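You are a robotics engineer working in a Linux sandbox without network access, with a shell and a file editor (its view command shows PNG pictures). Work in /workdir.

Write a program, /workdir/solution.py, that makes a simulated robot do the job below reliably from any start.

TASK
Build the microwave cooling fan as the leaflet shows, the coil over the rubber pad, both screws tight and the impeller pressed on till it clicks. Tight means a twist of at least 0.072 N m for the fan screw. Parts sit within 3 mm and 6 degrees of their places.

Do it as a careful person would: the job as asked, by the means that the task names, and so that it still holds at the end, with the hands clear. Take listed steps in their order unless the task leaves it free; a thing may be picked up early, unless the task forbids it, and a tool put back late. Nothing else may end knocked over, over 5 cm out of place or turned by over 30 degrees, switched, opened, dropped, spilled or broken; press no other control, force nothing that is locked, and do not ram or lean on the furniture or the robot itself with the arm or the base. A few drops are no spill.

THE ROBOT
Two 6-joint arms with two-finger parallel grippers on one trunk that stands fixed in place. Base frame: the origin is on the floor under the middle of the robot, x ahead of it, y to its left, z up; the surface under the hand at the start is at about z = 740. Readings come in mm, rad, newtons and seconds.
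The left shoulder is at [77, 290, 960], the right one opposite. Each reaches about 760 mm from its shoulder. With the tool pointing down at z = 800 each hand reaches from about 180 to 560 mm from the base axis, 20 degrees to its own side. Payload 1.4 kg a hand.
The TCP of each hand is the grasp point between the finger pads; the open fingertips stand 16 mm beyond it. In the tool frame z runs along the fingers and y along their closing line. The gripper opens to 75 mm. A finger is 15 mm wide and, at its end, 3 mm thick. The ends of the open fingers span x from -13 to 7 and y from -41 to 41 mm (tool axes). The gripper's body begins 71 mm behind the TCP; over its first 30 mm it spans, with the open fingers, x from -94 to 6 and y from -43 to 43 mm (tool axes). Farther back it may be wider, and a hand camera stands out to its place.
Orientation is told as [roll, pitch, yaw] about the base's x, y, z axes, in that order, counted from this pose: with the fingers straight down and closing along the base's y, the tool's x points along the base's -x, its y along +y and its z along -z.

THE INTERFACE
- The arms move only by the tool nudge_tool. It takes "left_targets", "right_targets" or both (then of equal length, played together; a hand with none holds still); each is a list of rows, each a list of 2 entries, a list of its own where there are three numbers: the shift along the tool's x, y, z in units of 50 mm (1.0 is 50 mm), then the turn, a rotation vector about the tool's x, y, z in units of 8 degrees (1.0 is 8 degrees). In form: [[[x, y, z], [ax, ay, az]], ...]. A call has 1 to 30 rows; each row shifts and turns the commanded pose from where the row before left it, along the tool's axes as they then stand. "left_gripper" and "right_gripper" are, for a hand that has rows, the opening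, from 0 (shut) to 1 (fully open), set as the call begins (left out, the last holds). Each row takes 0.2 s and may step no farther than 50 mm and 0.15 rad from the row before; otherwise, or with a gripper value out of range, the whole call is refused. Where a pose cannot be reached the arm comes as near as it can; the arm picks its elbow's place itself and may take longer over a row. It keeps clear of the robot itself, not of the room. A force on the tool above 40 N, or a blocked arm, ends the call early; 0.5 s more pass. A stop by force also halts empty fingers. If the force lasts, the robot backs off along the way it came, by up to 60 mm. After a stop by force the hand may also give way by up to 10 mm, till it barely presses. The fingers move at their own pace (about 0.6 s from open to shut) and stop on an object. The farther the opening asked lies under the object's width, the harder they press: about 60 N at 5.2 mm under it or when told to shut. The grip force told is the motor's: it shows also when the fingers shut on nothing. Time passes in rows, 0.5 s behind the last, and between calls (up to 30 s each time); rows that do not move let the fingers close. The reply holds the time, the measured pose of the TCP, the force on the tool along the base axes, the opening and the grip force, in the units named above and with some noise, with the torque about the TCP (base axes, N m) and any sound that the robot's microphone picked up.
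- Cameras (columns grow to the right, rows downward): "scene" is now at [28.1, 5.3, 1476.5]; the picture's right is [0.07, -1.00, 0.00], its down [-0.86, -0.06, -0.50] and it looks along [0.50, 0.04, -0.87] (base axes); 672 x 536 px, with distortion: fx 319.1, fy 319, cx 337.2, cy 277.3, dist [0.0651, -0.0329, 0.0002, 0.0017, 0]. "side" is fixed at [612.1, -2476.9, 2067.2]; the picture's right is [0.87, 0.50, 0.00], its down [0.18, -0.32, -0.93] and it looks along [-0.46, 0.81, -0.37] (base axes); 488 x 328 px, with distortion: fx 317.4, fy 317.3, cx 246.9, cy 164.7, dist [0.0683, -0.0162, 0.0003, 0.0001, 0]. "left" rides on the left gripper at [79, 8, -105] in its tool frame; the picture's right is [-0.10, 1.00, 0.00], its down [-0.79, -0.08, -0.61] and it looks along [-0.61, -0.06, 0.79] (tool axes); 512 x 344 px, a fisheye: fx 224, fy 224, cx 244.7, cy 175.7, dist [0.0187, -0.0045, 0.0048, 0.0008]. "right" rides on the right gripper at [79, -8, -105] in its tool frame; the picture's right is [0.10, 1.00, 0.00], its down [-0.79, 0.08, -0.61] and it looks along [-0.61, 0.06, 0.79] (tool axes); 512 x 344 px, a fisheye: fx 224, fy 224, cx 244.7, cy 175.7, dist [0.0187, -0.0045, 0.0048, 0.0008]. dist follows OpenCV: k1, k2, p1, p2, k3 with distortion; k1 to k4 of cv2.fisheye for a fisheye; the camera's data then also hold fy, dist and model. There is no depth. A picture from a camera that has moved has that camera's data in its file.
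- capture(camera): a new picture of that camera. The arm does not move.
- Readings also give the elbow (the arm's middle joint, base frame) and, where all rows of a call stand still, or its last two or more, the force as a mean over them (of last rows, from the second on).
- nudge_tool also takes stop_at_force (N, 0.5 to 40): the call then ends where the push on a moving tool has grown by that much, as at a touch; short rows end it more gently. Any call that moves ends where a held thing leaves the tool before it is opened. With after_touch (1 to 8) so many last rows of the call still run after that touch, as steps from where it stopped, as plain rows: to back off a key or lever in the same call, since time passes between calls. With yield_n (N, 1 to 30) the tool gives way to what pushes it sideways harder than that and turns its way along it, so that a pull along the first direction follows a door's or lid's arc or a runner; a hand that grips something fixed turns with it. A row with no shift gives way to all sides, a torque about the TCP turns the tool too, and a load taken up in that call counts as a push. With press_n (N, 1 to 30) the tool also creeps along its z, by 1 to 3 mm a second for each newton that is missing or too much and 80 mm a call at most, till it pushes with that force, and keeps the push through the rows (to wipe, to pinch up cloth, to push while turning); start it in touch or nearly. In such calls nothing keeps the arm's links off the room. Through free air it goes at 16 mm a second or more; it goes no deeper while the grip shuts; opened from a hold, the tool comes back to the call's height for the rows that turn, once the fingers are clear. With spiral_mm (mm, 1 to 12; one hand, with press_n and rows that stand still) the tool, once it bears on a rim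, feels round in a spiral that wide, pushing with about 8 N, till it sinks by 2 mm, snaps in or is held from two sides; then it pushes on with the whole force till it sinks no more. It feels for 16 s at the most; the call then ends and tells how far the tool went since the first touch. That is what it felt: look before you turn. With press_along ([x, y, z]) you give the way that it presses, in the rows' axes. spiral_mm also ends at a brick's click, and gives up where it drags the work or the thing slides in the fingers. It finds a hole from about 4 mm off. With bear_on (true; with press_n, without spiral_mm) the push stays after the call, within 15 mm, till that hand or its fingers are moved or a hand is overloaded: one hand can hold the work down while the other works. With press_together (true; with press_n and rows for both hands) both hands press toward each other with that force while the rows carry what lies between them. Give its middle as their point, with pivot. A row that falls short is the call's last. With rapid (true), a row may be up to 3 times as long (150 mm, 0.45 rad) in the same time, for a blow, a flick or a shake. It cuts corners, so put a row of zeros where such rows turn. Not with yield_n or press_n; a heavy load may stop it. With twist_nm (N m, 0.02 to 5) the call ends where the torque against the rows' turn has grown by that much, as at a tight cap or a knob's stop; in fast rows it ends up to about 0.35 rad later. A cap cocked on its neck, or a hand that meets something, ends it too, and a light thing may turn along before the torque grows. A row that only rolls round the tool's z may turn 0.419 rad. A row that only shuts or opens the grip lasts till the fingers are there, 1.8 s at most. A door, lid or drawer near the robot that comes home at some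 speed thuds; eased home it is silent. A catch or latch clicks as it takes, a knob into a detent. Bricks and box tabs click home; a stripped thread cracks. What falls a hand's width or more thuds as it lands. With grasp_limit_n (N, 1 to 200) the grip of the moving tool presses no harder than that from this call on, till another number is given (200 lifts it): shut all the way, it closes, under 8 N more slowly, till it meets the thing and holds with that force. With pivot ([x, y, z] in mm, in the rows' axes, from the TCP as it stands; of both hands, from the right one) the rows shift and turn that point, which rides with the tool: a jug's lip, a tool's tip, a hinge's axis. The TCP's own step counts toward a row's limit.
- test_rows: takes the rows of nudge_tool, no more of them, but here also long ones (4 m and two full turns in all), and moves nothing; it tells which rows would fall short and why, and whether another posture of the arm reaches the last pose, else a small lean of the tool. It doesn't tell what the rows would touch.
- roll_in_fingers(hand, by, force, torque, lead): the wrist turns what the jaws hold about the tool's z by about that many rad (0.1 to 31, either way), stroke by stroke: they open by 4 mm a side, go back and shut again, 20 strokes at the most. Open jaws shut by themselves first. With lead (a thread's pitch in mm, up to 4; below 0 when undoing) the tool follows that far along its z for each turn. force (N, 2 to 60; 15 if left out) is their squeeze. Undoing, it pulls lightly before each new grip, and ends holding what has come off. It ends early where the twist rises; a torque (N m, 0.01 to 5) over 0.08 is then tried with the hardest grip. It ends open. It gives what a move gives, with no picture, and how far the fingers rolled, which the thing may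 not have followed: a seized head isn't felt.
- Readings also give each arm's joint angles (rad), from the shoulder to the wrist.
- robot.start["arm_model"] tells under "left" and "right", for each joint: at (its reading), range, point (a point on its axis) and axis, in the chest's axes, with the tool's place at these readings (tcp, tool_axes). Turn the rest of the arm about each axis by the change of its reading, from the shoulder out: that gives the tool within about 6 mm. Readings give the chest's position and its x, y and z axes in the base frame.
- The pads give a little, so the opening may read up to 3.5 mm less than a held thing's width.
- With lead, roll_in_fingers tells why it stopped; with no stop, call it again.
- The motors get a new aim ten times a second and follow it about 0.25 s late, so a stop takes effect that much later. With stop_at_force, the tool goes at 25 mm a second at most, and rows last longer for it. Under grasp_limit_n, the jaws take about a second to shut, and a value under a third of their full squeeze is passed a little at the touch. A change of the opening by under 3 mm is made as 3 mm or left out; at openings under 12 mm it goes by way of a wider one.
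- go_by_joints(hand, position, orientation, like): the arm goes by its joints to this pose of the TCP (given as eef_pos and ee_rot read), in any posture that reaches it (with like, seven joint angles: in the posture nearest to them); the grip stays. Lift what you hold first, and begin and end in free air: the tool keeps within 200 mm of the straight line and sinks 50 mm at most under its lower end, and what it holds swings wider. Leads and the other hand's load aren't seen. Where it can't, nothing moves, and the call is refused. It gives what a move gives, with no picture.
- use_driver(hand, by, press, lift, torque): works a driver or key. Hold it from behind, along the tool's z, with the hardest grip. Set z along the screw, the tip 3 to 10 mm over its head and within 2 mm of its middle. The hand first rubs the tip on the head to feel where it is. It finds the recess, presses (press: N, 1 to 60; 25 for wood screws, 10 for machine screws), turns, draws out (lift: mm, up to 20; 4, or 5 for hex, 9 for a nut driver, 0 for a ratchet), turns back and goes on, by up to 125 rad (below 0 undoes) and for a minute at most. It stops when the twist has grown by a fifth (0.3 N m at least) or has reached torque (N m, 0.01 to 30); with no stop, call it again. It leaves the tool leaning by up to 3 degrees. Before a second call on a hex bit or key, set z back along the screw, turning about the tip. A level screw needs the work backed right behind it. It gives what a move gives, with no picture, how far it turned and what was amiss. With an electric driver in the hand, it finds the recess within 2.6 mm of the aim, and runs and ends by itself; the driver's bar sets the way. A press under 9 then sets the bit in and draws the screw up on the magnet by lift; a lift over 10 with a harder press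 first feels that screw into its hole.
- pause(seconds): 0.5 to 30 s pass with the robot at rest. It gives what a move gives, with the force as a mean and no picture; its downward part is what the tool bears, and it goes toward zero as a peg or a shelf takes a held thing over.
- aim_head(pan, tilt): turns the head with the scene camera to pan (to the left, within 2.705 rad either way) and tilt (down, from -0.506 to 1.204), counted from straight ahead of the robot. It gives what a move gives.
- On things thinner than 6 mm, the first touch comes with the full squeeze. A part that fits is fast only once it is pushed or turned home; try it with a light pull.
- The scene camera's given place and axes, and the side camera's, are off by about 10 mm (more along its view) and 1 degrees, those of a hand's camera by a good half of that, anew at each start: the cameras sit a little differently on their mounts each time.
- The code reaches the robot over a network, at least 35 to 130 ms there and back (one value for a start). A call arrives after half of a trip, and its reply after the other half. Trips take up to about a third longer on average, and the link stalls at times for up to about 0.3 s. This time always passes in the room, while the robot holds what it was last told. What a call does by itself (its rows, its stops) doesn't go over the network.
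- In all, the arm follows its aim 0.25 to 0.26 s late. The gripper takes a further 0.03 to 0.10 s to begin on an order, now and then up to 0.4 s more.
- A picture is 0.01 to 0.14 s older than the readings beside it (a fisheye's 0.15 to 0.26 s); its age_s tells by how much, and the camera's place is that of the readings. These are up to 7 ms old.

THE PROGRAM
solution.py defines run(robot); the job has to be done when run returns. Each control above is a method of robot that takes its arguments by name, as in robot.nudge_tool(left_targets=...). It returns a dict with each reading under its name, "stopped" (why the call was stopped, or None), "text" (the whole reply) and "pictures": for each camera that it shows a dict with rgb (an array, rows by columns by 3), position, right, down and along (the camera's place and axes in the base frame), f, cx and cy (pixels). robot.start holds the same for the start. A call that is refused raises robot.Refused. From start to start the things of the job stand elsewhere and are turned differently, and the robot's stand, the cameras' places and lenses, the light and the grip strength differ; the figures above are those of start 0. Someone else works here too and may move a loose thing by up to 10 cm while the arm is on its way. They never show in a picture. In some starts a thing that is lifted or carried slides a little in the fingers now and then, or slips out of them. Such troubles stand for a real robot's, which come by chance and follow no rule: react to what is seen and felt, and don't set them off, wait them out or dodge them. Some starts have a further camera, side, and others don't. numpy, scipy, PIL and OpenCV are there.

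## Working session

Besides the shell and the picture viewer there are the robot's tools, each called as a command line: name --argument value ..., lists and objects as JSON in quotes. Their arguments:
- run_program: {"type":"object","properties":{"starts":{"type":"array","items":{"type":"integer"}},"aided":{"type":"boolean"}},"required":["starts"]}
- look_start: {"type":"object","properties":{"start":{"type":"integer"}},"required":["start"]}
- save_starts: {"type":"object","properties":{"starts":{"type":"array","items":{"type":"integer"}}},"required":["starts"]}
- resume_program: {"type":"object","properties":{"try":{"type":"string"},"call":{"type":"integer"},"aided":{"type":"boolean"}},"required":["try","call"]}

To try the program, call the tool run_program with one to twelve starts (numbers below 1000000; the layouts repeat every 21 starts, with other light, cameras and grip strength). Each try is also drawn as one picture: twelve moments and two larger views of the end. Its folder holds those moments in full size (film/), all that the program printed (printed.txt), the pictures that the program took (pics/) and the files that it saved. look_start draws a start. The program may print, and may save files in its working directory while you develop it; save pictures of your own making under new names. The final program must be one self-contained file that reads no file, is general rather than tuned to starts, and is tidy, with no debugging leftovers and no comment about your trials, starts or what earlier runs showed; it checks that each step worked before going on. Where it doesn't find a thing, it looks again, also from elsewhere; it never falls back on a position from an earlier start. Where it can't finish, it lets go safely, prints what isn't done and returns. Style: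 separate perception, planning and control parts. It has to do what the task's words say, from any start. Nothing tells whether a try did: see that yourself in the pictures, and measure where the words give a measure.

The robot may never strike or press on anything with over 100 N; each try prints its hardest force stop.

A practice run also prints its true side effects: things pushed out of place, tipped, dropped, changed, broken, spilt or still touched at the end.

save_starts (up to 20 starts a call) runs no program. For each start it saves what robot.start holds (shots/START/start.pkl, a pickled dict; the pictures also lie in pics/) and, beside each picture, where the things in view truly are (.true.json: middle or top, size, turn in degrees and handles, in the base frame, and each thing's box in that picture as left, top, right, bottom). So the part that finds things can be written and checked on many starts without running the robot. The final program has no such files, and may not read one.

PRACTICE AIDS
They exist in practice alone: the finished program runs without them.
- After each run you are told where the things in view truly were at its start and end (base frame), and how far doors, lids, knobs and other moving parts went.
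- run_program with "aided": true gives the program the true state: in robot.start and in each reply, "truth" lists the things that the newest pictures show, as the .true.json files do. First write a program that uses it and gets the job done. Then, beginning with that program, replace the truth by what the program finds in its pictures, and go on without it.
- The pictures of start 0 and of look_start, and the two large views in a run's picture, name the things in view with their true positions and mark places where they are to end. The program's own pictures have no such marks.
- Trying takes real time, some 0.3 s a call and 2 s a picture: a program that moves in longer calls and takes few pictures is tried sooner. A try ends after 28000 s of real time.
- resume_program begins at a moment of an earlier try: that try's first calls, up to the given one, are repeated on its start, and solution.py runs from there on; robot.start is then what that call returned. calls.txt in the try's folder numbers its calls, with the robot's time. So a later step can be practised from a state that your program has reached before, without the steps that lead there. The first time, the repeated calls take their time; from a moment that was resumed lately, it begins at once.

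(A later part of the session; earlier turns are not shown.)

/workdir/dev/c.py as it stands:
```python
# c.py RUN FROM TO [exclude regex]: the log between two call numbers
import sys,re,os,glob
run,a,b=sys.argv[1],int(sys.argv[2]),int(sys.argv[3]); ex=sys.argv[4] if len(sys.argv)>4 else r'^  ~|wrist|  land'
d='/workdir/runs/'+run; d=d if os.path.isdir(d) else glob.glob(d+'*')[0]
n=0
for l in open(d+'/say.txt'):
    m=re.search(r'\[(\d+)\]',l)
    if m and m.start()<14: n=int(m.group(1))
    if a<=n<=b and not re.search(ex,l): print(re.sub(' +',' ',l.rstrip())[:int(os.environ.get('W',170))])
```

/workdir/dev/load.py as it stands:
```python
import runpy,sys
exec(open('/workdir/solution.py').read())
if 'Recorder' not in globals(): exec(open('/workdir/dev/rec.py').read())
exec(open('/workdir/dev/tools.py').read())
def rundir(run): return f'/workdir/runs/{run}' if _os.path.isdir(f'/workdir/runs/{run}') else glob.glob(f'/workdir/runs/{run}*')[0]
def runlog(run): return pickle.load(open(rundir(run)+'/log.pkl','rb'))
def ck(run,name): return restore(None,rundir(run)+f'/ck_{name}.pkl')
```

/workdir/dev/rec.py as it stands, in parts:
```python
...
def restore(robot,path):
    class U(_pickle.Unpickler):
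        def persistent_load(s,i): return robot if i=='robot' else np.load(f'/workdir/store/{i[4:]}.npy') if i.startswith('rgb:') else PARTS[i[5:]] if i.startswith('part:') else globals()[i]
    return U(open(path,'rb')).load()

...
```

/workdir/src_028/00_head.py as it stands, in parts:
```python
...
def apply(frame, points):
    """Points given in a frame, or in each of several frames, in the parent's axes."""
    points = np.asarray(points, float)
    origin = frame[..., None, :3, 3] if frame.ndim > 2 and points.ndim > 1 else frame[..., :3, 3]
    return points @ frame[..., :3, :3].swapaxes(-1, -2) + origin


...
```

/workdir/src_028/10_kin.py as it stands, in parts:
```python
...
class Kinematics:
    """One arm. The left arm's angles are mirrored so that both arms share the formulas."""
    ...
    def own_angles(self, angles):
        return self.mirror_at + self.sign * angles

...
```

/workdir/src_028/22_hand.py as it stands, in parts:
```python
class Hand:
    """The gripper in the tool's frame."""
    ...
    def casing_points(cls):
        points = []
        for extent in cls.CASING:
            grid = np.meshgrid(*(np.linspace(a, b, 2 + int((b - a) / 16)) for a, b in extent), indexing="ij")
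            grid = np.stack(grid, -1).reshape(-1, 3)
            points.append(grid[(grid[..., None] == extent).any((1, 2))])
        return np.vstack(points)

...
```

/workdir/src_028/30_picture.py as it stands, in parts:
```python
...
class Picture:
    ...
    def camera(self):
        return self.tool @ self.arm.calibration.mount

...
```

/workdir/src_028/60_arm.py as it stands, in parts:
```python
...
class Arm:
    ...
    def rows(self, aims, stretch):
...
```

View /workdir/v/a.png

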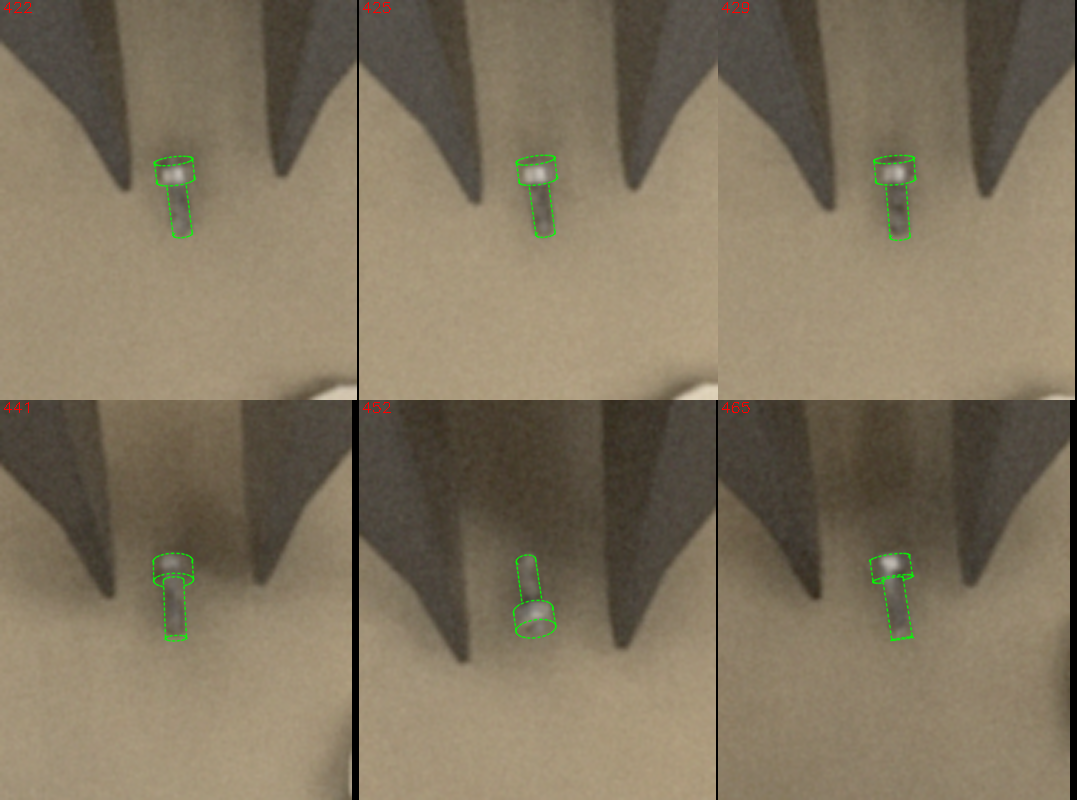

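```bash
cd /workdir && cat > dev/n3.py <<'E'
exec(open('/workdir/dev/load.py').read())
start,log=runlog(sys.argv[1]); h=sys.argv[2]; K=Kinematics(h,start)
for i,(n,k,r) in enumerate(log,1):
    if int(sys.argv[3])<=i<=int(sys.argv[4]) and n!='capture':
        q=K.own_angles(np.array(r[h+'_joint angles'])[K.REAL_JOINTS]); rows=np.array(k.get(h+'_targets',[[[0]*3]*2]))
        print(i,n[:5],len(rows),'sum',(rows.sum(0)[0]*50).round(1),'pos',r[h+'_eef_pos'],'F',r[h+'_ft_force'],'q',q.round(3).tolist(),r['stopped'],[l[:150] for l in r['text'].split('\n') if 'allow' in l or 'clear' in l])
E
python dev/n3.py 028_start333 left 418 433; W=200 python dev/c.py 028_start333 420 430 'resight' | head
```

```text
418 nudge 1 sum [0 0 0] pos [236.9, 461.9, 950.8] F [-1.0, -0.8, -0.7] q [0.717, 0.106, 1.841, 1.257, 1.589, 0.202] None ["right joints allow a turn about the tool's z of: [2.269, -1.92]"]
419 nudge 21 sum [ 124.3 -311.8  297.2] pos [343.8, 18.3, 796.6] F [1.5, -0.8, 0.1] q [-0.44, 0.785, 1.759, 0.67, 2.208, -1.487] None ["left joints allow a turn about the tool's z of: [3.665, -0.524]"]
421 nudge 7 sum [-15.4  -4.6  21.1] pos [345.9, 20.2, 767.9] F [-0.2, -0.6, -0.1] q [-0.435, 0.885, 1.71, 0.653, 2.203, -1.431] None ["left joints allow a turn about the tool's z of: [3.665, -0.524]"]
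423 nudge 6 sum [ 4.2 -0.7 -2.2] pos [344.7, 18.7, 771.1] F [1.1, -0.3, -1.0] q [-0.435, 0.885, 1.71, 0.654, 2.226, -1.412] None ["left joints allow a turn about the tool's z of: [3.665, -0.524]"]
424 nudge 5 sum [-19.5  17.1  26.1] pos [342.3, 19.7, 766.8] F [-2.5, 1.8, 11.9] q [-0.435, 0.897, 1.71, 0.654, 2.222, -1.412] None ["left joints allow a turn about the tool's z of: [3.665, -0.524]"]
426 nudge 7 sum [ 27.7 -13.7 -37.2] pos [344.3, 18.5, 784.3] F [1.1, -0.4, -0.2] q [-0.435, 0.85, 1.71, 0.689, 2.224, -1.412] None ["left joints allow a turn about the tool's z of: [3.665, -0.524]"]
427 nudge 7 sum [-10.1   0.9  14.5] pos [340.6, 18.8, 765.9] F [-0.1, 0.4, 0.3] q [-0.442, 0.869, 1.763, 0.599, 2.212, -1.489] None ["left joints allow a turn about the tool's z of: [3.665, -0.524]"]
428 nudge 5 sum [-16.9  15.5  22.7] pos [339.8, 19.2, 765.4] F [-2.4, 2.6, 11.4] q [-0.442, 0.869, 1.765, 0.599, 2.21, -1.489] None ["left joints allow a turn about the tool's z of: [3.665, -0.524]"]
430 nudge 1 sum [-0. -0.  0.] pos [345.8, 16.3, 764.6] F [-3.7, 1.4, 9.4] q [-0.44, 0.873, 1.761, 0.565, 2.217, -1.478] None ["left joints allow a turn about the tool's z of: [3.665, -0.524]"]
431 nudge 1 sum [-0. -0.  0.] pos [345.8, 16.3, 764.5] F [-2.2, 0.3, 9.8] q [-0.44, 0.873, 1.761, 0.565, 2.217, -1.478] None ["left joints allow a turn about the tool's z of: [3.665, -0.524]"]
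432 nudge 2 sum [ 17.2 -20.6 -22.6] pos [347.0, 15.6, 765.4] F [-2.3, 1.3, 1.4] q [-0.44, 0.873, 1.759, 0.56, 2.219, -1.478] None ["left joints allow a turn about the tool's z of: [3.665, -0.524]"]
433 nudge 1 sum [-0. -0.  0.] pos [346.9, 15.9, 765.5] F [0.4, 0.0, 0.3] q [-0.438, 0.873, 1.761, 0.562, 2.22, -1.478] None ["left joints allow a turn about the tool's z of: [3.665, -0.524]"]
 land [421] [ 1.75 -0.85 1.17] bend 1.47
 wrist [423] left [ 0. 23. 22.] short [-0. 3. 1.9] lead [ 2. 22. 19.] creep [ 0.9 -0.5 -0.1] rest [-1. 1. 4.]
 [425] contact above 6.1
 [425] in hand error [-3.21 3.38 5.63]
 land [427] [-1.29 0.32 -0.59] bend 1.52
 [429] contact above 5.4
 [429] in hand error [-1.06 2.1 -0.55]
```

```bash
cd /workdir && cat src/50_plan.py
```

```text
# ======================================================================
# Planning: free space
# ======================================================================

class Relief:
    """The heights of all that stands on the bench, to keep the hands clear of it."""

    # Grades of clearance: the room (mm) round the fingers and round the hand's casing.
    GRADES = ((1.5, 5.0), (3.0, 8.0), (5.0, 12.0), (8.0, 16.0))
    PENALTY = np.array([np.inf, 3.0, 1.2, 0.3, 0.0])

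    def __init__(self, things, clutter, vacated=None):
        self.heights = clutter.copy()
        for thing in things:
            points = apply(thing.frame, thing.part.shape.skin)
            np.maximum.at(self.heights, BENCH.cells(points), points[:, 2].astype(np.float32))
        if vacated is not None:
            footprint = np.zeros(BENCH.size, np.uint8)
            cells = BENCH.cells(apply(vacated.frame, vacated.part.shape.skin))
            footprint[cells] = 1
            self.heights[footprint > 0] = 0

    @lru_cache(maxsize=12)
    def widened(self, room):
        return cv2.dilate(self.heights, BENCH.disc(room + 0.6))

    def clears(self, points, room, headroom=0.25):
        """Whether points have this room beside them, and a share of it under them."""
        return (points[..., 2] > self.widened(room)[BENCH.cells(points)] + headroom * room).all(-1)

    def grade(self, tools, opening):
        """From 0, where the hand would hit something, to 4, where it has ample room."""
        fingers, casing = apply(tools, Hand.finger_points(round(opening))), apply(tools, Hand.casing_points())
        above = casing[..., 2].min(-1) - TABLE_Z
        return sum(self.clears(fingers, near) & self.clears(casing, far, 0.8) & (above > far) for near, far in self.GRADES)


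SHOULDER = np.eye(6)[1]
FOLDED = (-0.14, 2.06, 1.12, np.pi / 2, 0.0)


def joint_line(start, end):
    return np.linspace(start, end, 3 + int(np.abs(end - start).max() / 0.05))


def straight(calibration, start, end):
    """Joint angles along a straight line of the hand, or None where it is out of reach."""
    twist = to_twist(inverse(start) @ end)
    shares = np.linspace(0, 1, 3 + int(max(norm(twist[:3]), 300 * norm(twist[3:])) / 8))
    path, margins = calibration.joints(np.array([blend(start, end, share) for share in shares]))
    return path if margins.min() > 0.01 else None


def raised(calibration, tool, height):
    """The pose this much higher: straight up as far as that is in easy reach, and the rest by the shoulder."""
    shares = np.linspace(1, 0, 9)
    joints, margins = calibration.joints(np.array([moved(tool, share * height * UP) for share in shares]))
    k = np.argmax(margins >= min(margins[-1], 0.07))
    return calibration.tool(joints[k] + SHOULDER * (1 - shares[k]) * height / calibration.kinematics.jacobian(joints[k])[2, 1])


def plan_transit(calibration, relief, start, end, opening, load=None):
    """A way from one posture to another that keeps the hand and its load over everything, or else the highest way."""
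    def is_free(path, grade, room):
        tools = moved(calibration.tool(path), -0.8 * (room - 2) * UP)
        points = apply(tools, Hand.finger_points(round(opening))[::9] if load is None else load.points)
        return (calibration.kinematics.margin(path).min() > least_margin and relief.grade(tools, opening).min() >= grade
                and relief.clears(points, room).all() and points[..., 2].min() > TABLE_Z + room)

    def ways(detour):
        for first, second in sorted(itertools.product((0.0, 0.08, 0.16, 0.28, 0.45), repeat=2), key=sum):
            stops = [start, start - first * SHOULDER, *detour, end - second * SHOULDER, end]
            up, *across, down = (joint_line(*pair) for pair in zip(stops, stops[1:]))
            yield up, np.vstack(across), down

    least_margin = min(0.015, *calibration.kinematics.margin(np.array([start, end]))) - 0.008
    folded = [np.r_[np.clip(q[0], -0.9, 0.9), FOLDED] for q in (start, end)]
    for (grade, room), detour in itertools.product(((4, 14.0), (2, 8.0), (1, 2.0)), ([], folded)):
        for up, across, down in ways(detour):
            if is_free(across, grade, room) and (grade == 1 or is_free(np.vstack([up[1:], down[:-1]]), 1, 2.0)):
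                return np.vstack([up, across, down])
    say('    NO FREE WAY') #DBG
    return np.vstack(max(ways(folded), key=lambda way: np.minimum(calibration.kinematics.margin(way[1]), 0).sum() * 1e3
                         + calibration.tool(way[1])[:, 2, 3].min()))


def plan_view(arm, target, relief, distance, earlier=()):
    """A posture in which the camera looks at the target, as unlike the earlier postures as may be; or None."""
    tools = (turn(2, HEADINGS)[:, None] @ turn(1, np.arange(-1.0, 0.4, 0.15)) @ TOOL_DOWN).reshape(-1, 4, 4)
    sight = unit(np.array([-0.2, 0.0, 1.0]))
    tools[:, :3, 3] = target - apply(tools, arm.calibration.mount[:3, 3] + distance * sight)
    joints, margins = arm.calibration.joints(tools)
    costs = 2 + 2 * (tools[:, 2, :3] @ sight) + 0.1 * norm(joints - arm.joints) + 0.03 / np.maximum(margins, 0.01)
    if len(earlier):
        costs -= np.minimum(norm((joints[:, None] - earlier) * (2, 1, 1, 1, 1, 0.5)).min(1), 1.5)
    usable = (margins > 0.08) & (Hand.lowest(tools, Hand.FULL_OPENING) > TABLE_Z + 35)
    if usable.any():
        usable[usable] = relief.grade(moved(tools[usable], -20 * UP), Hand.FULL_OPENING) == 4
    return joints[usable][costs[usable].argmin()] if usable.any() else None


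# ======================================================================
# Planning: grasps
# ======================================================================

@dataclass
class Grasp:
    """How a hand takes a thing: the thing's pose in the tool's frame, and how wide the fingers come."""

    arm: object
    thing: Thing
    grip: Grip
    in_hand: np.ndarray
    on_table: bool = False
    askew: float = 0.0
    opening: float = 0.0
    cost: float = 0.0

    @property
    def tool(self):
        return self.thing.frame @ inverse(self.in_hand)

    @property
    def bend(self):
        return self.arm.kinematics.bend(self.arm.calibration.joints(self.tool)[0])

    @property
    def span(self):
        """How wide the thing is between the open fingers."""
        points = apply(self.in_hand, self.thing.part.shape.skin)
        return 2 * np.abs(points[np.abs(points[:, 0]) < 10, 1]).max() if self.askew else self.grip.width

    @property
    def held(self):
        """The thing's pose in the tool's frame once the fingers are shut."""
        return self.grip.squared(self.in_hand) if self.askew else self.in_hand


@dataclass
class Transfer:
    """A grasp and the pose to which it brings the thing: into its slot, or to a better place on the table.

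    A grasp without a grip drags the thing there.
    """

    grasp: Grasp
    goal: np.ndarray
    cost: float
    relay: bool = False


PITCHES = np.r_[-0.8, -0.76, np.arange(-0.7, 0.75, 0.1)]
MOST_TILT = 0.83
PICK_HOVER = 32.0
PLACE_HOVER = 20.0
RELEASE_ROOM = 7.0
DRAG = 45.0
HAUL = 96.0
SCREWING_REACH = 495.0
HANDY_SPOT = np.array([340.0, 0.0])


def closing_lines(frame, grip, rough):
    """The ways in which the pads may close."""
    if grip.axis is None:
        lines = np.c_[np.cos(HEADINGS), np.sin(HEADINGS)] @ frame[:3, :2].T
    else:
        lines = frame[:3, grip.axis] * np.array([[1]] if grip.one_way and not rough else [[1], [-1]])
    return lines[np.abs(lines[:, 2]) < 0.45]


def list_grasps(arm, thing, rough):
    grasps = []
    for grip in thing.part.grips:
        for askew, line in itertools.product(lattice(0.25, grip.swivel * rough)[:, 0], closing_lines(thing.frame, grip, rough)):
            line = apply(turn(2, askew), line)
            down = unit(line * line[2] - UP)
            point = thing.middle if askew else apply(thing.frame, grip.point)
            tools = pose(np.c_[np.cross(line, down), line, down], point) @ turn(1, PITCHES) @ shift(*-Hand.PAD)
            depths = TABLE_Z - Hand.lowest(tools, grip.width)
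            grasps += [Grasp(arm, thing, grip, inverse(moved(tool, depth * UP * (depth > -2))) @ thing.frame, depth > -2, askew)
                       for tool, depth in zip(tools, depths)]
    return grasps


def posture_cost(arm, tools, rise, precise=False):
    """What speaks against these poses of the hand, each with the line above it; infinite if out of reach."""
    joints, margins = arm.calibration.joints(tools)
    above, margins_above = arm.calibration.joints(moved(tools, rise * UP))
    margins = np.minimum(margins, margins_above)
    tilt = np.arccos(np.clip(-tools[..., 2, 2], -1, 1))
    stretch = np.maximum(1 - np.minimum(arm.kinematics.bend(joints), arm.kinematics.bend(above)) / 0.7, 0)
    wrung = np.maximum(np.abs(joints[..., 5]) - 1.6, 0)
    costs = 0.04 / np.maximum(margins, 0.025) + tilt ** 2 + (16 if precise else 4) * stretch ** 2 + 20 * wrung ** 2 + mishap_cost(arm, joints)
    return np.where(margins > 0.025, costs, np.inf), joints


def mishap_cost(arm, joints):
    """Grows for postures like those in which something has gone wrong."""
    return sum(2.5 * np.exp(-norm((joints - mishap) / (0.15, 0.3, 0.5, 0.4, 0.4, 0.6)) ** 2) for mishap in arm.mishaps)


def usable_grasps(arm, thing, relief, rough=False):
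    """The grasps that this arm reaches, each with the opening that leaves most room."""
    usable = []
    for (grip, askew), group in itertools.groupby(list_grasps(arm, thing, rough), lambda grasp: (grasp.grip, grasp.askew)):
        grasps = list(group)
        tools = thing.frame @ inverse(np.array([grasp.in_hand for grasp in grasps]))
        costs = posture_cost(arm, tools, PICK_HOVER)[0] + grip.cost + abs(askew)
        if thing.part is SCREW:
            rays = unit(thing.middle - (tools @ arm.calibration.mount)[:, :3, 3])
            costs += 6 * np.maximum(np.abs(rays @ thing.frame[:3, 2]) - 0.5, 0) + 4 * bool(askew)
        near = np.flatnonzero(np.isfinite(costs))
        if len(near):
            openings = np.minimum(grasps[0].span + np.array([22, 15, 10]), Hand.FULL_OPENING)
            penalties = np.array([Relief.PENALTY[relief.grade(moved(tools[near], 2 * UP), opening)] for opening in openings])
            usable += [replace(grasps[i], opening=openings[each.argmin()], cost=costs[i] + each.min())
                       for i, each in zip(near, penalties.T) if np.isfinite(each.min())]
    return usable


def plan_transfer(grasps, goals, relief, rise, goal_costs=0.0, precise=False):
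    """The best pair of a grasp, all being by one arm, and a goal pose of the thing; or None."""
    if not grasps:
        return None
    tools = goals @ inverse(np.array([grasp.held for grasp in grasps]))[:, None]
    costs, joints = posture_cost(grasps[0].arm, tools, rise, precise)
    costs += np.array([grasp.cost for grasp in grasps])[:, None] + goal_costs
    if precise:
        tilts = np.arccos(np.clip(-tools[..., 2, 2], -1, 1))
        steep = np.maximum(tilts - 0.45, 0) * (grasps[0].thing.part is not SCREW)
        costs += np.where(tilts < MOST_TILT, 0.6 * np.cos(joints[..., 5]) ** 2 + 18 * steep ** 2, np.inf)
    widths = np.array([grasp.grip.width for grasp in grasps])
    best = Transfer(None, None, np.inf)
    order = np.argsort(costs, axis=None)[:3000]
    for batch in np.array_split(order, 1 + len(order) // 100):
        rows, columns = np.unravel_index(batch, costs.shape)
        totals = costs[rows, columns]
        if not totals[0] < best.cost:
            break
        for width in set(widths[rows[np.isfinite(totals)]]):
            same = (widths[rows] == width) & np.isfinite(totals)
            opening = min(width + RELEASE_ROOM, Hand.FULL_OPENING)
            grades = relief.grade(moved(tools[rows[same], columns[same]], 4 * UP), opening)
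            totals[same] += Relief.PENALTY[grades] * (0.6 if precise else 1)
        k = totals.argmin()
        if totals[k] < best.cost:
            best = Transfer(grasps[rows[k]], goals[columns[k]], totals[k])
    return best if best.grasp else None


def plan_fitting(grasps, slot, bench, relief):
    """The best way to bring a thing straight into its slot, or None."""
    angles = np.arange(0, 2 * np.pi - 0.01, slot.part.period) if slot.part.keyed else HEADINGS
    rise = bench.top + PLACE_HOVER - slot.seat
    return plan_transfer(grasps, bench.base.frame @ slot.frame @ turn(2, angles), relief, rise, precise=True)


def free_spots(bench, relief, radius, count):
    """Roomy places on the bare table that both arms reach well."""
    centres = BENCH.centres()
    room = depth_inside(bench.bare & (relief.heights == 0)) - radius
    costs = norm(centres - HANDY_SPOT) / 120 - np.minimum(room, 45) / 15 + 100 * (room < 12)
    spots = []
    for _ in range(count):
        spots.append(centres[np.unravel_index(costs.argmin(), costs.shape)])
        costs[norm(centres - spots[-1]) < 110] = np.inf
    return spots


def lying(part, spot, yaw):
    """A part at rest on the table with its middle over this spot."""
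    thing = Thing(part, planar(0, 0, yaw) @ part.rest)
    return Thing(part, moved(thing.frame, np.r_[spot - thing.middle[:2], 0]))


def present_grasp(arm):
    return Grasp(arm, arm.load.at(arm.tool), arm.load.grip, arm.load.in_hand)


def plan_parking(arm, bench):
    """A pose on the bare table for the load of this arm, or else the place from which it was taken."""
    part, relief = arm.load.part, bench.relief()
    spots = free_spots(bench, relief, part.shape.ball[1], 3)
    goals = np.array([lying(part, spot, yaw).frame for spot in spots for yaw in HEADINGS])
    transfer = plan_transfer([present_grasp(arm)], goals, relief, PICK_HOVER)
    return transfer.goal if transfer else arm.load.origin


def plan_relay(grasp_sets, arms, bench, relief, slot):
    """The best way to set a thing down where it is easier to bring into its slot, or None."""
    part, goals, goal_costs = slot.part, [], []
    is_round = not part.keyed and lean(part.rest) < 1
    for spot in free_spots(bench, relief, part.shape.ball[1], 2):
        for index, yaw in enumerate(HEADINGS):
            thing = lying(part, spot, yaw)
            if index == 0 or not is_round:
                onward = cheapest(plan_fitting(usable_grasps(arm, thing, relief), slot, bench, relief) for arm in arms)
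            goals.append(thing.frame)
            goal_costs.append(2 * onward.cost if onward else 24.0)
    best = cheapest(plan_transfer(grasps, np.array(goals), relief, PICK_HOVER, np.array(goal_costs)) for grasps in grasp_sets)
    return best and replace(best, relay=True, cost=0.5 * best.cost + 0.7)


def plan_drag(arm, thing, relief):
    """The best way to pull a small thing nearer with the shut fingers, set down behind it; or None."""
    outward, skin = unit((thing.middle - arm.kinematics.root) * (1, 1, 0)), apply(thing.frame, thing.part.shape.skin)
    pulls = np.linspace(0, DRAG, 4)[:, None] * outward
    if thing.radius > 35 or not relief.clears(skin + UP - pulls[1:, None], 3.0).all():
        return None
    far_side = ((skin - thing.middle) @ outward).max()
    behind = planar(*(thing.middle + (far_side + 7) * outward)[:2], np.arctan2(outward[1], outward[0]))
    tools = behind @ turn(1, -np.arange(0.4, 1.0, 0.05))[:, None] @ turn(2, HEADINGS) @ TOOL_DOWN @ shift(0, 0, -Hand.TIP)
    tools = tools.reshape(-1, 4, 4)
    tools[:, 2, 3] += TABLE_Z - Hand.lowest(tools, 0)
    joints, margins = arm.calibration.joints(tools)
    grades = np.min([relief.grade(moved(tools, 2 * UP - pull), 0) for pull in pulls], 0)
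    costs = 0.1 / np.maximum(margins, 0.015) + tools[:, 2, 2] + Relief.PENALTY[grades] + mishap_cost(arm, joints)
    costs[margins < 0.015] = np.inf
    if np.isfinite(costs.min()):
        grasp = Grasp(arm, thing, None, inverse(tools[costs.argmin()]) @ thing.frame, on_table=True)
        return Transfer(grasp, moved(thing.frame, -pulls[-1]), costs.min(), relay=True)
    return None


def plan_gathering(arms, bench):
    """A drag for a part that is out of easy reach, or will be once the assembly has grown; or None."""
    for thing in bench.loose:
        relief = bench.foreseen(thing.part).relief(thing, lenient=True)
        grasps = (grasp for arm in arms for grasp in usable_grasps(arm, thing, relief, rough=True))
        if not any(grasp.cost < 4.5 and grasp.bend > (0.7 if thing.radius < 12 else 0.55) for grasp in grasps):
            transfer = cheapest(plan_drag(arm, thing, bench.relief(thing, lenient=True)) for arm in arms)
            if transfer:
                return transfer
    return None


def plan_haul(arms, bench):
    """A grasp on a bare post that draws the base nearer, if the hands would have to stretch for its screws; or None."""
    base, pulls, around = bench.base, lattice(6, HAUL, HAUL, 0), Relief(bench.loose, bench.clutter)
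    posts = apply(base.frame, [grip.point for grip in POST_GRIPS]) + pulls[:, None]
    distances = np.array([norm((posts - arm.kinematics.root)[..., :2]) for arm in arms])
    free = depth_inside(around.heights == 0)
    plate = apply(base.frame, lattice(0.125, 1, 1, 0) * (PLATE_X, PLATE_Y, 0))
    rooms = np.array([free[BENCH.cells(plate + share * pulls[:, None])].min(-1) for share in np.linspace(0, 1, 9)])
    costs = (np.maximum(distances.min(0).max(-1) - SCREWING_REACH, 0) + 0.1 * norm(pulls)
             + 1.5 * np.maximum(np.minimum(rooms[0], 28) - rooms[-1], 0))
    costs[(rooms.min(0) < np.minimum(rooms[0], 10)) | (norm(pulls) > HAUL)] = np.inf
    best, stay = costs.argmin(), norm(pulls).argmin()
    if costs[best] > costs[stay] - 15:
        return None
    relief, goals = Relief(bench.things[1:], bench.clutter), moved(base.frame, pulls[best])[None]
    return cheapest(plan_transfer([grasp for grasp in usable_grasps(arm, base, relief) if grasp.grip is POST_GRIPS[nearer]],
                                  goals, around, PICK_HOVER) for arm, nearer in zip(arms, distances[:, stay].argmin(-1)))


def plan_clearing(arms, bench, thing, reach):
    """The best way to move aside a heavier loose part that lies within this reach of a thing, or None."""
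    points = apply(thing.frame, thing.part.shape.skin[::5])
    for other in bench.loose:
        if other.part.mass > thing.part.mass and other.part.shape.distance(apply(inverse(other.frame), points)).min() < reach:
            relief, slot = bench.relief(other, lenient=True), next(slot for slot in LEAFLET if slot.part is other.part)
            transfer = plan_relay([usable_grasps(arm, other, relief, rough=True) for arm in arms], arms, bench, relief, slot)
            if transfer:
                return transfer
    return None


def plan_taking(arms, bench, things, slot, detours):
    """The best way to bring one of these things into the slot, or to a better place unless it has had its detours; or None."""
    options = []
    for lenient, relay in itertools.product((False, True), repeat=2):
        for thing in things:
            relief = bench.relief(thing, lenient)
            sets = [usable_grasps(arm, thing, relief, rough=relay) for arm in arms]
            best = (plan_relay(sets, arms, bench, relief, slot) if relay and any(sets) else
                    cheapest(plan_fitting(grasps, slot, bench, relief) for grasps in sets))
            options.append(best and replace(best, cost=best.cost + lenient + 1.5 * detours * relay))
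        if cheapest(options) and cheapest(options).cost < 2.2 + 1.5 * relay + lenient:
            break
    return cheapest(options)


def plan_fetch(arms, bench, slot, detours):
    """The best next move toward filling a slot, or None. What lies on the part is moved off it first."""
    things = [thing for thing in bench.loose if thing.part is slot.part]
    return (cheapest(plan_clearing(arms, bench, thing, 1.0) for thing in things)
            or plan_taking(arms, bench, things, slot, detours)
            or cheapest(plan_drag(arm, thing, bench.relief(thing, lenient=True)) for arm in arms for thing in things)
            or cheapest(plan_clearing(arms, bench, thing, 50.0) for thing in things))


def cheapest(transfers):
    return min(filter(None, transfers), key=lambda transfer: transfer.cost, default=None)


def least_seen(arm, bench, pictures):
    """The place on this arm's side of the bench where one more picture adds most."""
    centres = BENCH.centres()
    sharpness = np.sqrt(BENCH.fuse(pictures, [picture.clear for picture in pictures], BARE, 1)[1])
    table = (cv2.blur(bench.bare.astype(np.float32), (41, 41)) > 0.4) & (norm(centres - bench.base.middle[:2]) < 440)
    own = table & (centres[..., 1] * np.sign(arm.kinematics.root[1]) > -20)
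    gain = cv2.blur(own * np.maximum(1 - sharpness, 0) ** 2, (111, 111))
    gain[~own | (norm(centres - arm.kinematics.root[:2]) > 640)] = 0
    return np.r_[centres[np.unravel_index(gain.argmax(), gain.shape)], TABLE_Z]
```

```bash
cd /workdir && cat src/22_hand.py | sed -n 1,70p; cat > t.py <<'E'
exec(open('/workdir/dev/load.py').read())
f=sorted(glob.glob(rundir('028_start333')+'/seen/0429_*.pkl'))[-1]
tag,sight,fit,before=restore(None,f); p=sight.picture
P=apply(p.tool,Hand.casing_points()); print('tool',p.tool, 'lowest casing',P[np.argsort(P[:,2])[:4]], 'cam',p.camera[:3,3])
start,log=runlog('028_start333')
for t in log[424][2]['truth']: print(t['name'],t['centre'],t['size'] if 'size' in t else '')
cv2.imwrite('v/a.png',cv2.resize(p.rgb[::-1,::-1,::-1],None,fx=1.5,fy=1.5))
E
rm -f v/a.png; python t.py
```

```text
class Hand:
    """The gripper in the tool's frame."""

    TIP = 16.0
    FRONT = 6.5
    BACK = -4.2
    SKIN = 1.0
    PAD = np.array([0.0, 0.0, 12.0])
    FULL_OPENING = 75.0
    FULL_SQUEEZE = 200.0
    # Up the finger: z, its thickness, the x of its back edge and how far its inner face recedes.
    PROFILE = np.array([[TIP, 2.65, BACK, 0.0], [4.0, 4.75, -15.5, 0.0], [-12.0, 7.55, -30.0, 0.9],
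                        [-29.0, 14.6, -45.2, 1.9], [-50.0, 23.2, -64.0, 3.0], [-58.0, 24.5, -72.0, 3.0]])
    CASING = [((-94, 7), (-45, 45), (-101, -70)), ((-78, -10), (-34, 34), (-235, -101)), ((-76, 7), (-45, 45), (-70, -57)),
              ((55, 102), (-31, 31), (-142, -90)), ((-10, 75), (-22, 22), (-150, -122))]
    CORNERS = np.array([corner for extent in CASING for corner in itertools.product(*extent)], float)

    @classmethod
    def finger(cls, opening, side, levels):
        """Corners of one finger, four at each of the chosen levels of the profile."""
        return np.array([[(x, side * (opening / 2 + y), z) for x, y in
                          ((cls.FRONT, gap), (cls.FRONT, thick), (back, thick), (back, gap))]
                         for z, thick, back, gap in cls.PROFILE[levels]])

    @classmethod
    @lru_cache(maxsize=64)
    def shape(cls, opening):
        shape = Shape()
        for side in (-1, 1):
            corners = cls.finger(opening, side, slice(None))
            shape.block(corners[:3].reshape(-1, 3)).block(corners[2:].reshape(-1, 3))
            shape.line(corners[0, 0], *corners[:5, 1])
            if opening > 30:
                shape.line(corners[0, 0], *corners[:4, 3])
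        wide = max(45, opening / 2 + 25)
        shape.block(list(itertools.product((-94, 7), (-wide, wide), (-72, -57))))
        shape.block(list(itertools.product((-12, 7), (-opening / 2 - 1, opening / 2 + 1), (-57, -45))))
        for extent in cls.CASING[:2]:
            shape.block(list(itertools.product(*extent)))
        return shape

    @classmethod
    @lru_cache(maxsize=64)
    def finger_points(cls, opening):
        """Points all over the fingers, densest at their ends."""
        points = []
        for side in (-1, 1):
            corners = cls.finger(opening, side, slice(None))
            for z in np.r_[16:-12:-4, -12:-60:-7.5]:
                ring = np.apply_along_axis(lambda c: np.interp(-z, -cls.PROFILE[:, 0], c), 0, corners)
                spacing = 4 + (cls.TIP - z) / 14
                points += [ring, *(between(a, b, spacing) for a, b in zip(ring, np.roll(ring, 1, 0)))]
        return np.vstack(points)

    @classmethod
    @lru_cache(maxsize=1)
    def casing_points(cls):
        points = []
        for extent in cls.CASING:
            grid = np.meshgrid(*(np.linspace(a, b, 2 + int((b - a) / 16)) for a, b in extent), indexing="ij")
            grid = np.stack(grid, -1).reshape(-1, 3)
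            points.append(grid[(grid[..., None] == extent).any((1, 2))])
        return np.vstack(points)

    @classmethod
    def lowest(cls, tools, opening):
        """The height of the lowest corner of the fingertips."""
        corners = np.vstack([cls.finger(opening, side, [0])[0] for side in (-1, 1)]) + (0, 0, cls.SKIN)
        return apply(tools, corners)[..., 2].min(-1)
tool [[ -0.42  -0.87  -0.28 346.37]
 [ -0.71   0.5   -0.49   6.99]
 [  0.57  -0.01  -0.82 759.95]
 [  0.     0.     0.     1.  ]] lowest casing [[354.96 111.7  763.35]
 [367.94 104.18 763.49]
 [380.92  96.67 763.62]
 [393.9   89.15 763.76]] cam [338.98   6.82 887.52]
fan base [486.0, 117.0, 776.0] [140.0, 115.0, 72.0]
brass spacer [509.0, 116.0, 803.0] [14.0, 14.0, 10.0]
brass spacer [464.0, 123.0, 803.0] [14.0, 14.0, 10.0]
rubber grommet [464.0, 123.0, 757.0] [18.0, 18.0, 10.0]
brass spacer [465.0, 123.0, 775.0] [14.0, 14.0, 10.0]
flat bearing bridge [486.0, 120.0, 766.0] [61.0, 18.0, 8.0]
fan rotor [486.0, 120.0, 798.0] [27.0, 27.0, 82.0]
fan stator [484.0, 106.0, 789.0] [59.0, 69.0, 30.0]
blue bearing bridge [486.0, 120.0, 814.0] [61.0, 18.0, 12.0]
thrust collar [442.0, 15.0, 745.0] [14.0, 14.0, 10.0]
fan impeller [321.0, -101.0, 753.0] [97.0, 97.0, 26.0]
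fan screw [551.0, -66.0, 743.0] [9.0, 9.0, 18.0]
fan screw [330.0, 5.0, 743.0] [9.0, 9.0, 18.0]
fan screw block [442.0, -150.0, 748.0] [70.0, 32.0, 16.0]
rotor block [552.0, 240.0, 749.0] [48.0, 48.0, 19.0]
green screwdriver [506.0, -262.0, 755.0] [204.0, 34.0, 31.0]
```

```bash
cd /workdir && cat dev/h1.py | head -30; grep -n "def paleness" -A22 src/30_picture.py; grep -n "^SCREW" -B1 -A8 src/24_parts.py | cut -c1-200; grep -n "def swung" -A8 src/*.py | cut -c1-160
```

```text
# screw picks: truth before closing, after closing, after lifting
import re,glob,pickle,numpy as np,sys
rows=[]
for d in sorted(glob.glob('/workdir/runs/02[5-9]*')+glob.glob('/workdir/runs/03*')):
    if len(sys.argv)>1 and not any(a in d for a in sys.argv[1:]): continue
    try: start,log=pickle.load(open(d+'/log.pkl','rb'))
    except Exception: continue
    plan=None; err=None
    for l in open(d+'/say.txt'):
        if ' PLAN ' in l: plan=l if 'PLAN screw' in l else None
        if not plan: continue
        if 'in hand error' in l: err=np.array(l.split('error')[1].strip(' []\n').split(),float)
        if 'contact above' in l: above=float(l.split()[-1])
        m=re.search(r'\[(\d+)\] closed (\S+)',l)
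        if m:
            n=int(m.group(1)); pos=np.array(re.search(r'\[ *([\d.]+ +[-\d.]+) +7[45]',plan).group(1).split(),float)
            def tr(i):
                while i>0 and not [t for t in log[i][2].get('truth') or [] if t['name']=='fan screw' and np.hypot(*(t['centre'][:2]-pos))<30]: i-=1
                T=[t for t in log[i][2].get('truth') or [] if t['name']=='fan screw']
                return min(T,key=lambda t:np.hypot(*(t['centre'][:2]-pos))) if T else None
            a,b,c=tr(n-2),tr(n-1),tr(min(n,len(log)-1))
            if not a: continue
            tilt=re.search(r'tilt (\S+)',plan).group(1)
            rows.append((abs(c['tilt']-79),'%s %3d %s tilt %s err %s ab %4.1f open %s | t %d>%d>%d dyaw %4d move %s z %d>%d'%(d[-12:].replace('start',''),n,'R' if 'relay' in plan else ' ',tilt,np.array2string(err,precision=1,suppress_small=True,sign='+',floatmode='fixed'),above,m.group(2),a['tilt'],b['tilt'],c['tilt'],(b['yaw']-a['yaw']+180)%360-180,(np.array(b['centre'])-a['centre'])[:2].astype(int),a['centre'][2]-740,b['centre'][2]-740)))
for _,r in sorted(rows,key=lambda r:(r[1][12]=='R',r[0])): print(r)
87:    def paleness(self, close):
88-        """From -1 for the tint of the table round about to 1 for that of steel. From close by, dim steel counts too."""
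89-        tint = np.clip(self.tones[2] - self.tones[1].astype(np.float32) + 128, 0, 255)
90-        tint -= np.clip(cv2.medianBlur(tint.astype(np.uint8), 41), 110, 146)
91-        level = np.clip(0.4 * cv2.dilate(cv2.blur(tint, (2, 2)) * self.clear, np.ones((25, 25))), 12 if close else 20, 20)
92-        return np.clip((tint - level) / (0.8 * level), -1, 1) * self.clear
93-
94-    def beside(self, things):
95-        """1 for the pixels that show neither the hand nor these things, else 0."""
96-        mask, back = self.clear.copy(), inverse(self.camera)
97-        for thing in things:
98-            for corners in thing.part.shape.hulls:
99-                points = apply(back @ thing.frame, corners)
100-                if points[:, 2].min() > 0:
101-                    outline = cv2.convexHull(np.rint(self.project(points)).astype(np.int32))
102-                    cv2.polylines(cv2.fillConvexPoly(mask, outline, 0), [outline], True, 0, 3)
103-        return mask
104-
105-    @lru_cache(maxsize=6)
106-    def gradient(self, blur):
107-        soft = cv2.GaussianBlur(self.smooth, (0, 0), blur)
108-        return np.stack(np.gradient(soft, axis=(1, 0)), -1)
109-
6-SHANK = 13.0
7:SCREW_HEAD = 4.6
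8-
9-
10-def base_shape():
11-    shape = Shape(spacing=4.0).block(list(itertools.product((-PLATE_X, PLATE_X), (-PLATE_Y, PLATE_Y), (0, PLATE_TOP))))
12-    shape.rectangle((-PLATE_X, PLATE_X), (-PLATE_Y, PLATE_Y), PLATE_TOP, rounding=3)
13-    shape.rectangle((-35.3, 35.3), (-50.9, -38.6), PLATE_TOP)
14-    shape.box((-11.7, 11.7), (24.7, 40.0), (PLATE_TOP, 33.3))
15-    for x in (-POST_X, POST_X):
--
155-              rest=shift(0, 0, 3.0) @ turn(0, 0.145))
156:SCREW = Part("screw", screw_shape(), (Patch(GREY, 4),), (Grip((0, 0, 16.5), 8.6, axis=1, swivel=1.5, one_way=True),),
157-             squeezes=(5, Hand.FULL_SQUEEZE), rest=shift(0, 0, 3.6) @ turn(1, 1.38) @ shift(0, 0, -9))
158-IMPELLER = Part("impeller", impeller_shape(), (Patch(CREAM, 10),), (Grip((0, 0, 23), 22.6),), 0.4 * np.pi, 0.03)
159-
160-
161-@dataclass(frozen=True)
162-class Slot:
163-    """A part's place: what guides it in, its x on the base, its height where it meets the guide and when home.
164-
--
188-BRIDGE_TOP = 76.0
189:SCREW_HOME = 61.6
190-THREAD_PITCH = 0.8
191-LEAFLET = [
192-    *on_both_posts(GROMMET, BASE, POST_TOP, 12),
193-    Slot(FLAT_BRIDGE, BASE, 0, POST_TOP, 22),
194-    *on_both_posts(SPACER, BASE, POST_TOP, 30),
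195-    Slot(ROTOR, FLAT_BRIDGE, 0, 30, 17.8),
196-    Slot(STATOR, BASE, 0, POST_TOP, 40),
197-    *on_both_posts(SPACER, BASE, POST_TOP, STATOR_TOP),
src/24_parts.py:225:    def swung(self, angles):
src/24_parts.py-226-        """Twists of the thing about the vertical through its middle."""
src/24_parts.py-227-        return self.upright @ turn(2, angles) @ inverse(self.upright)
```

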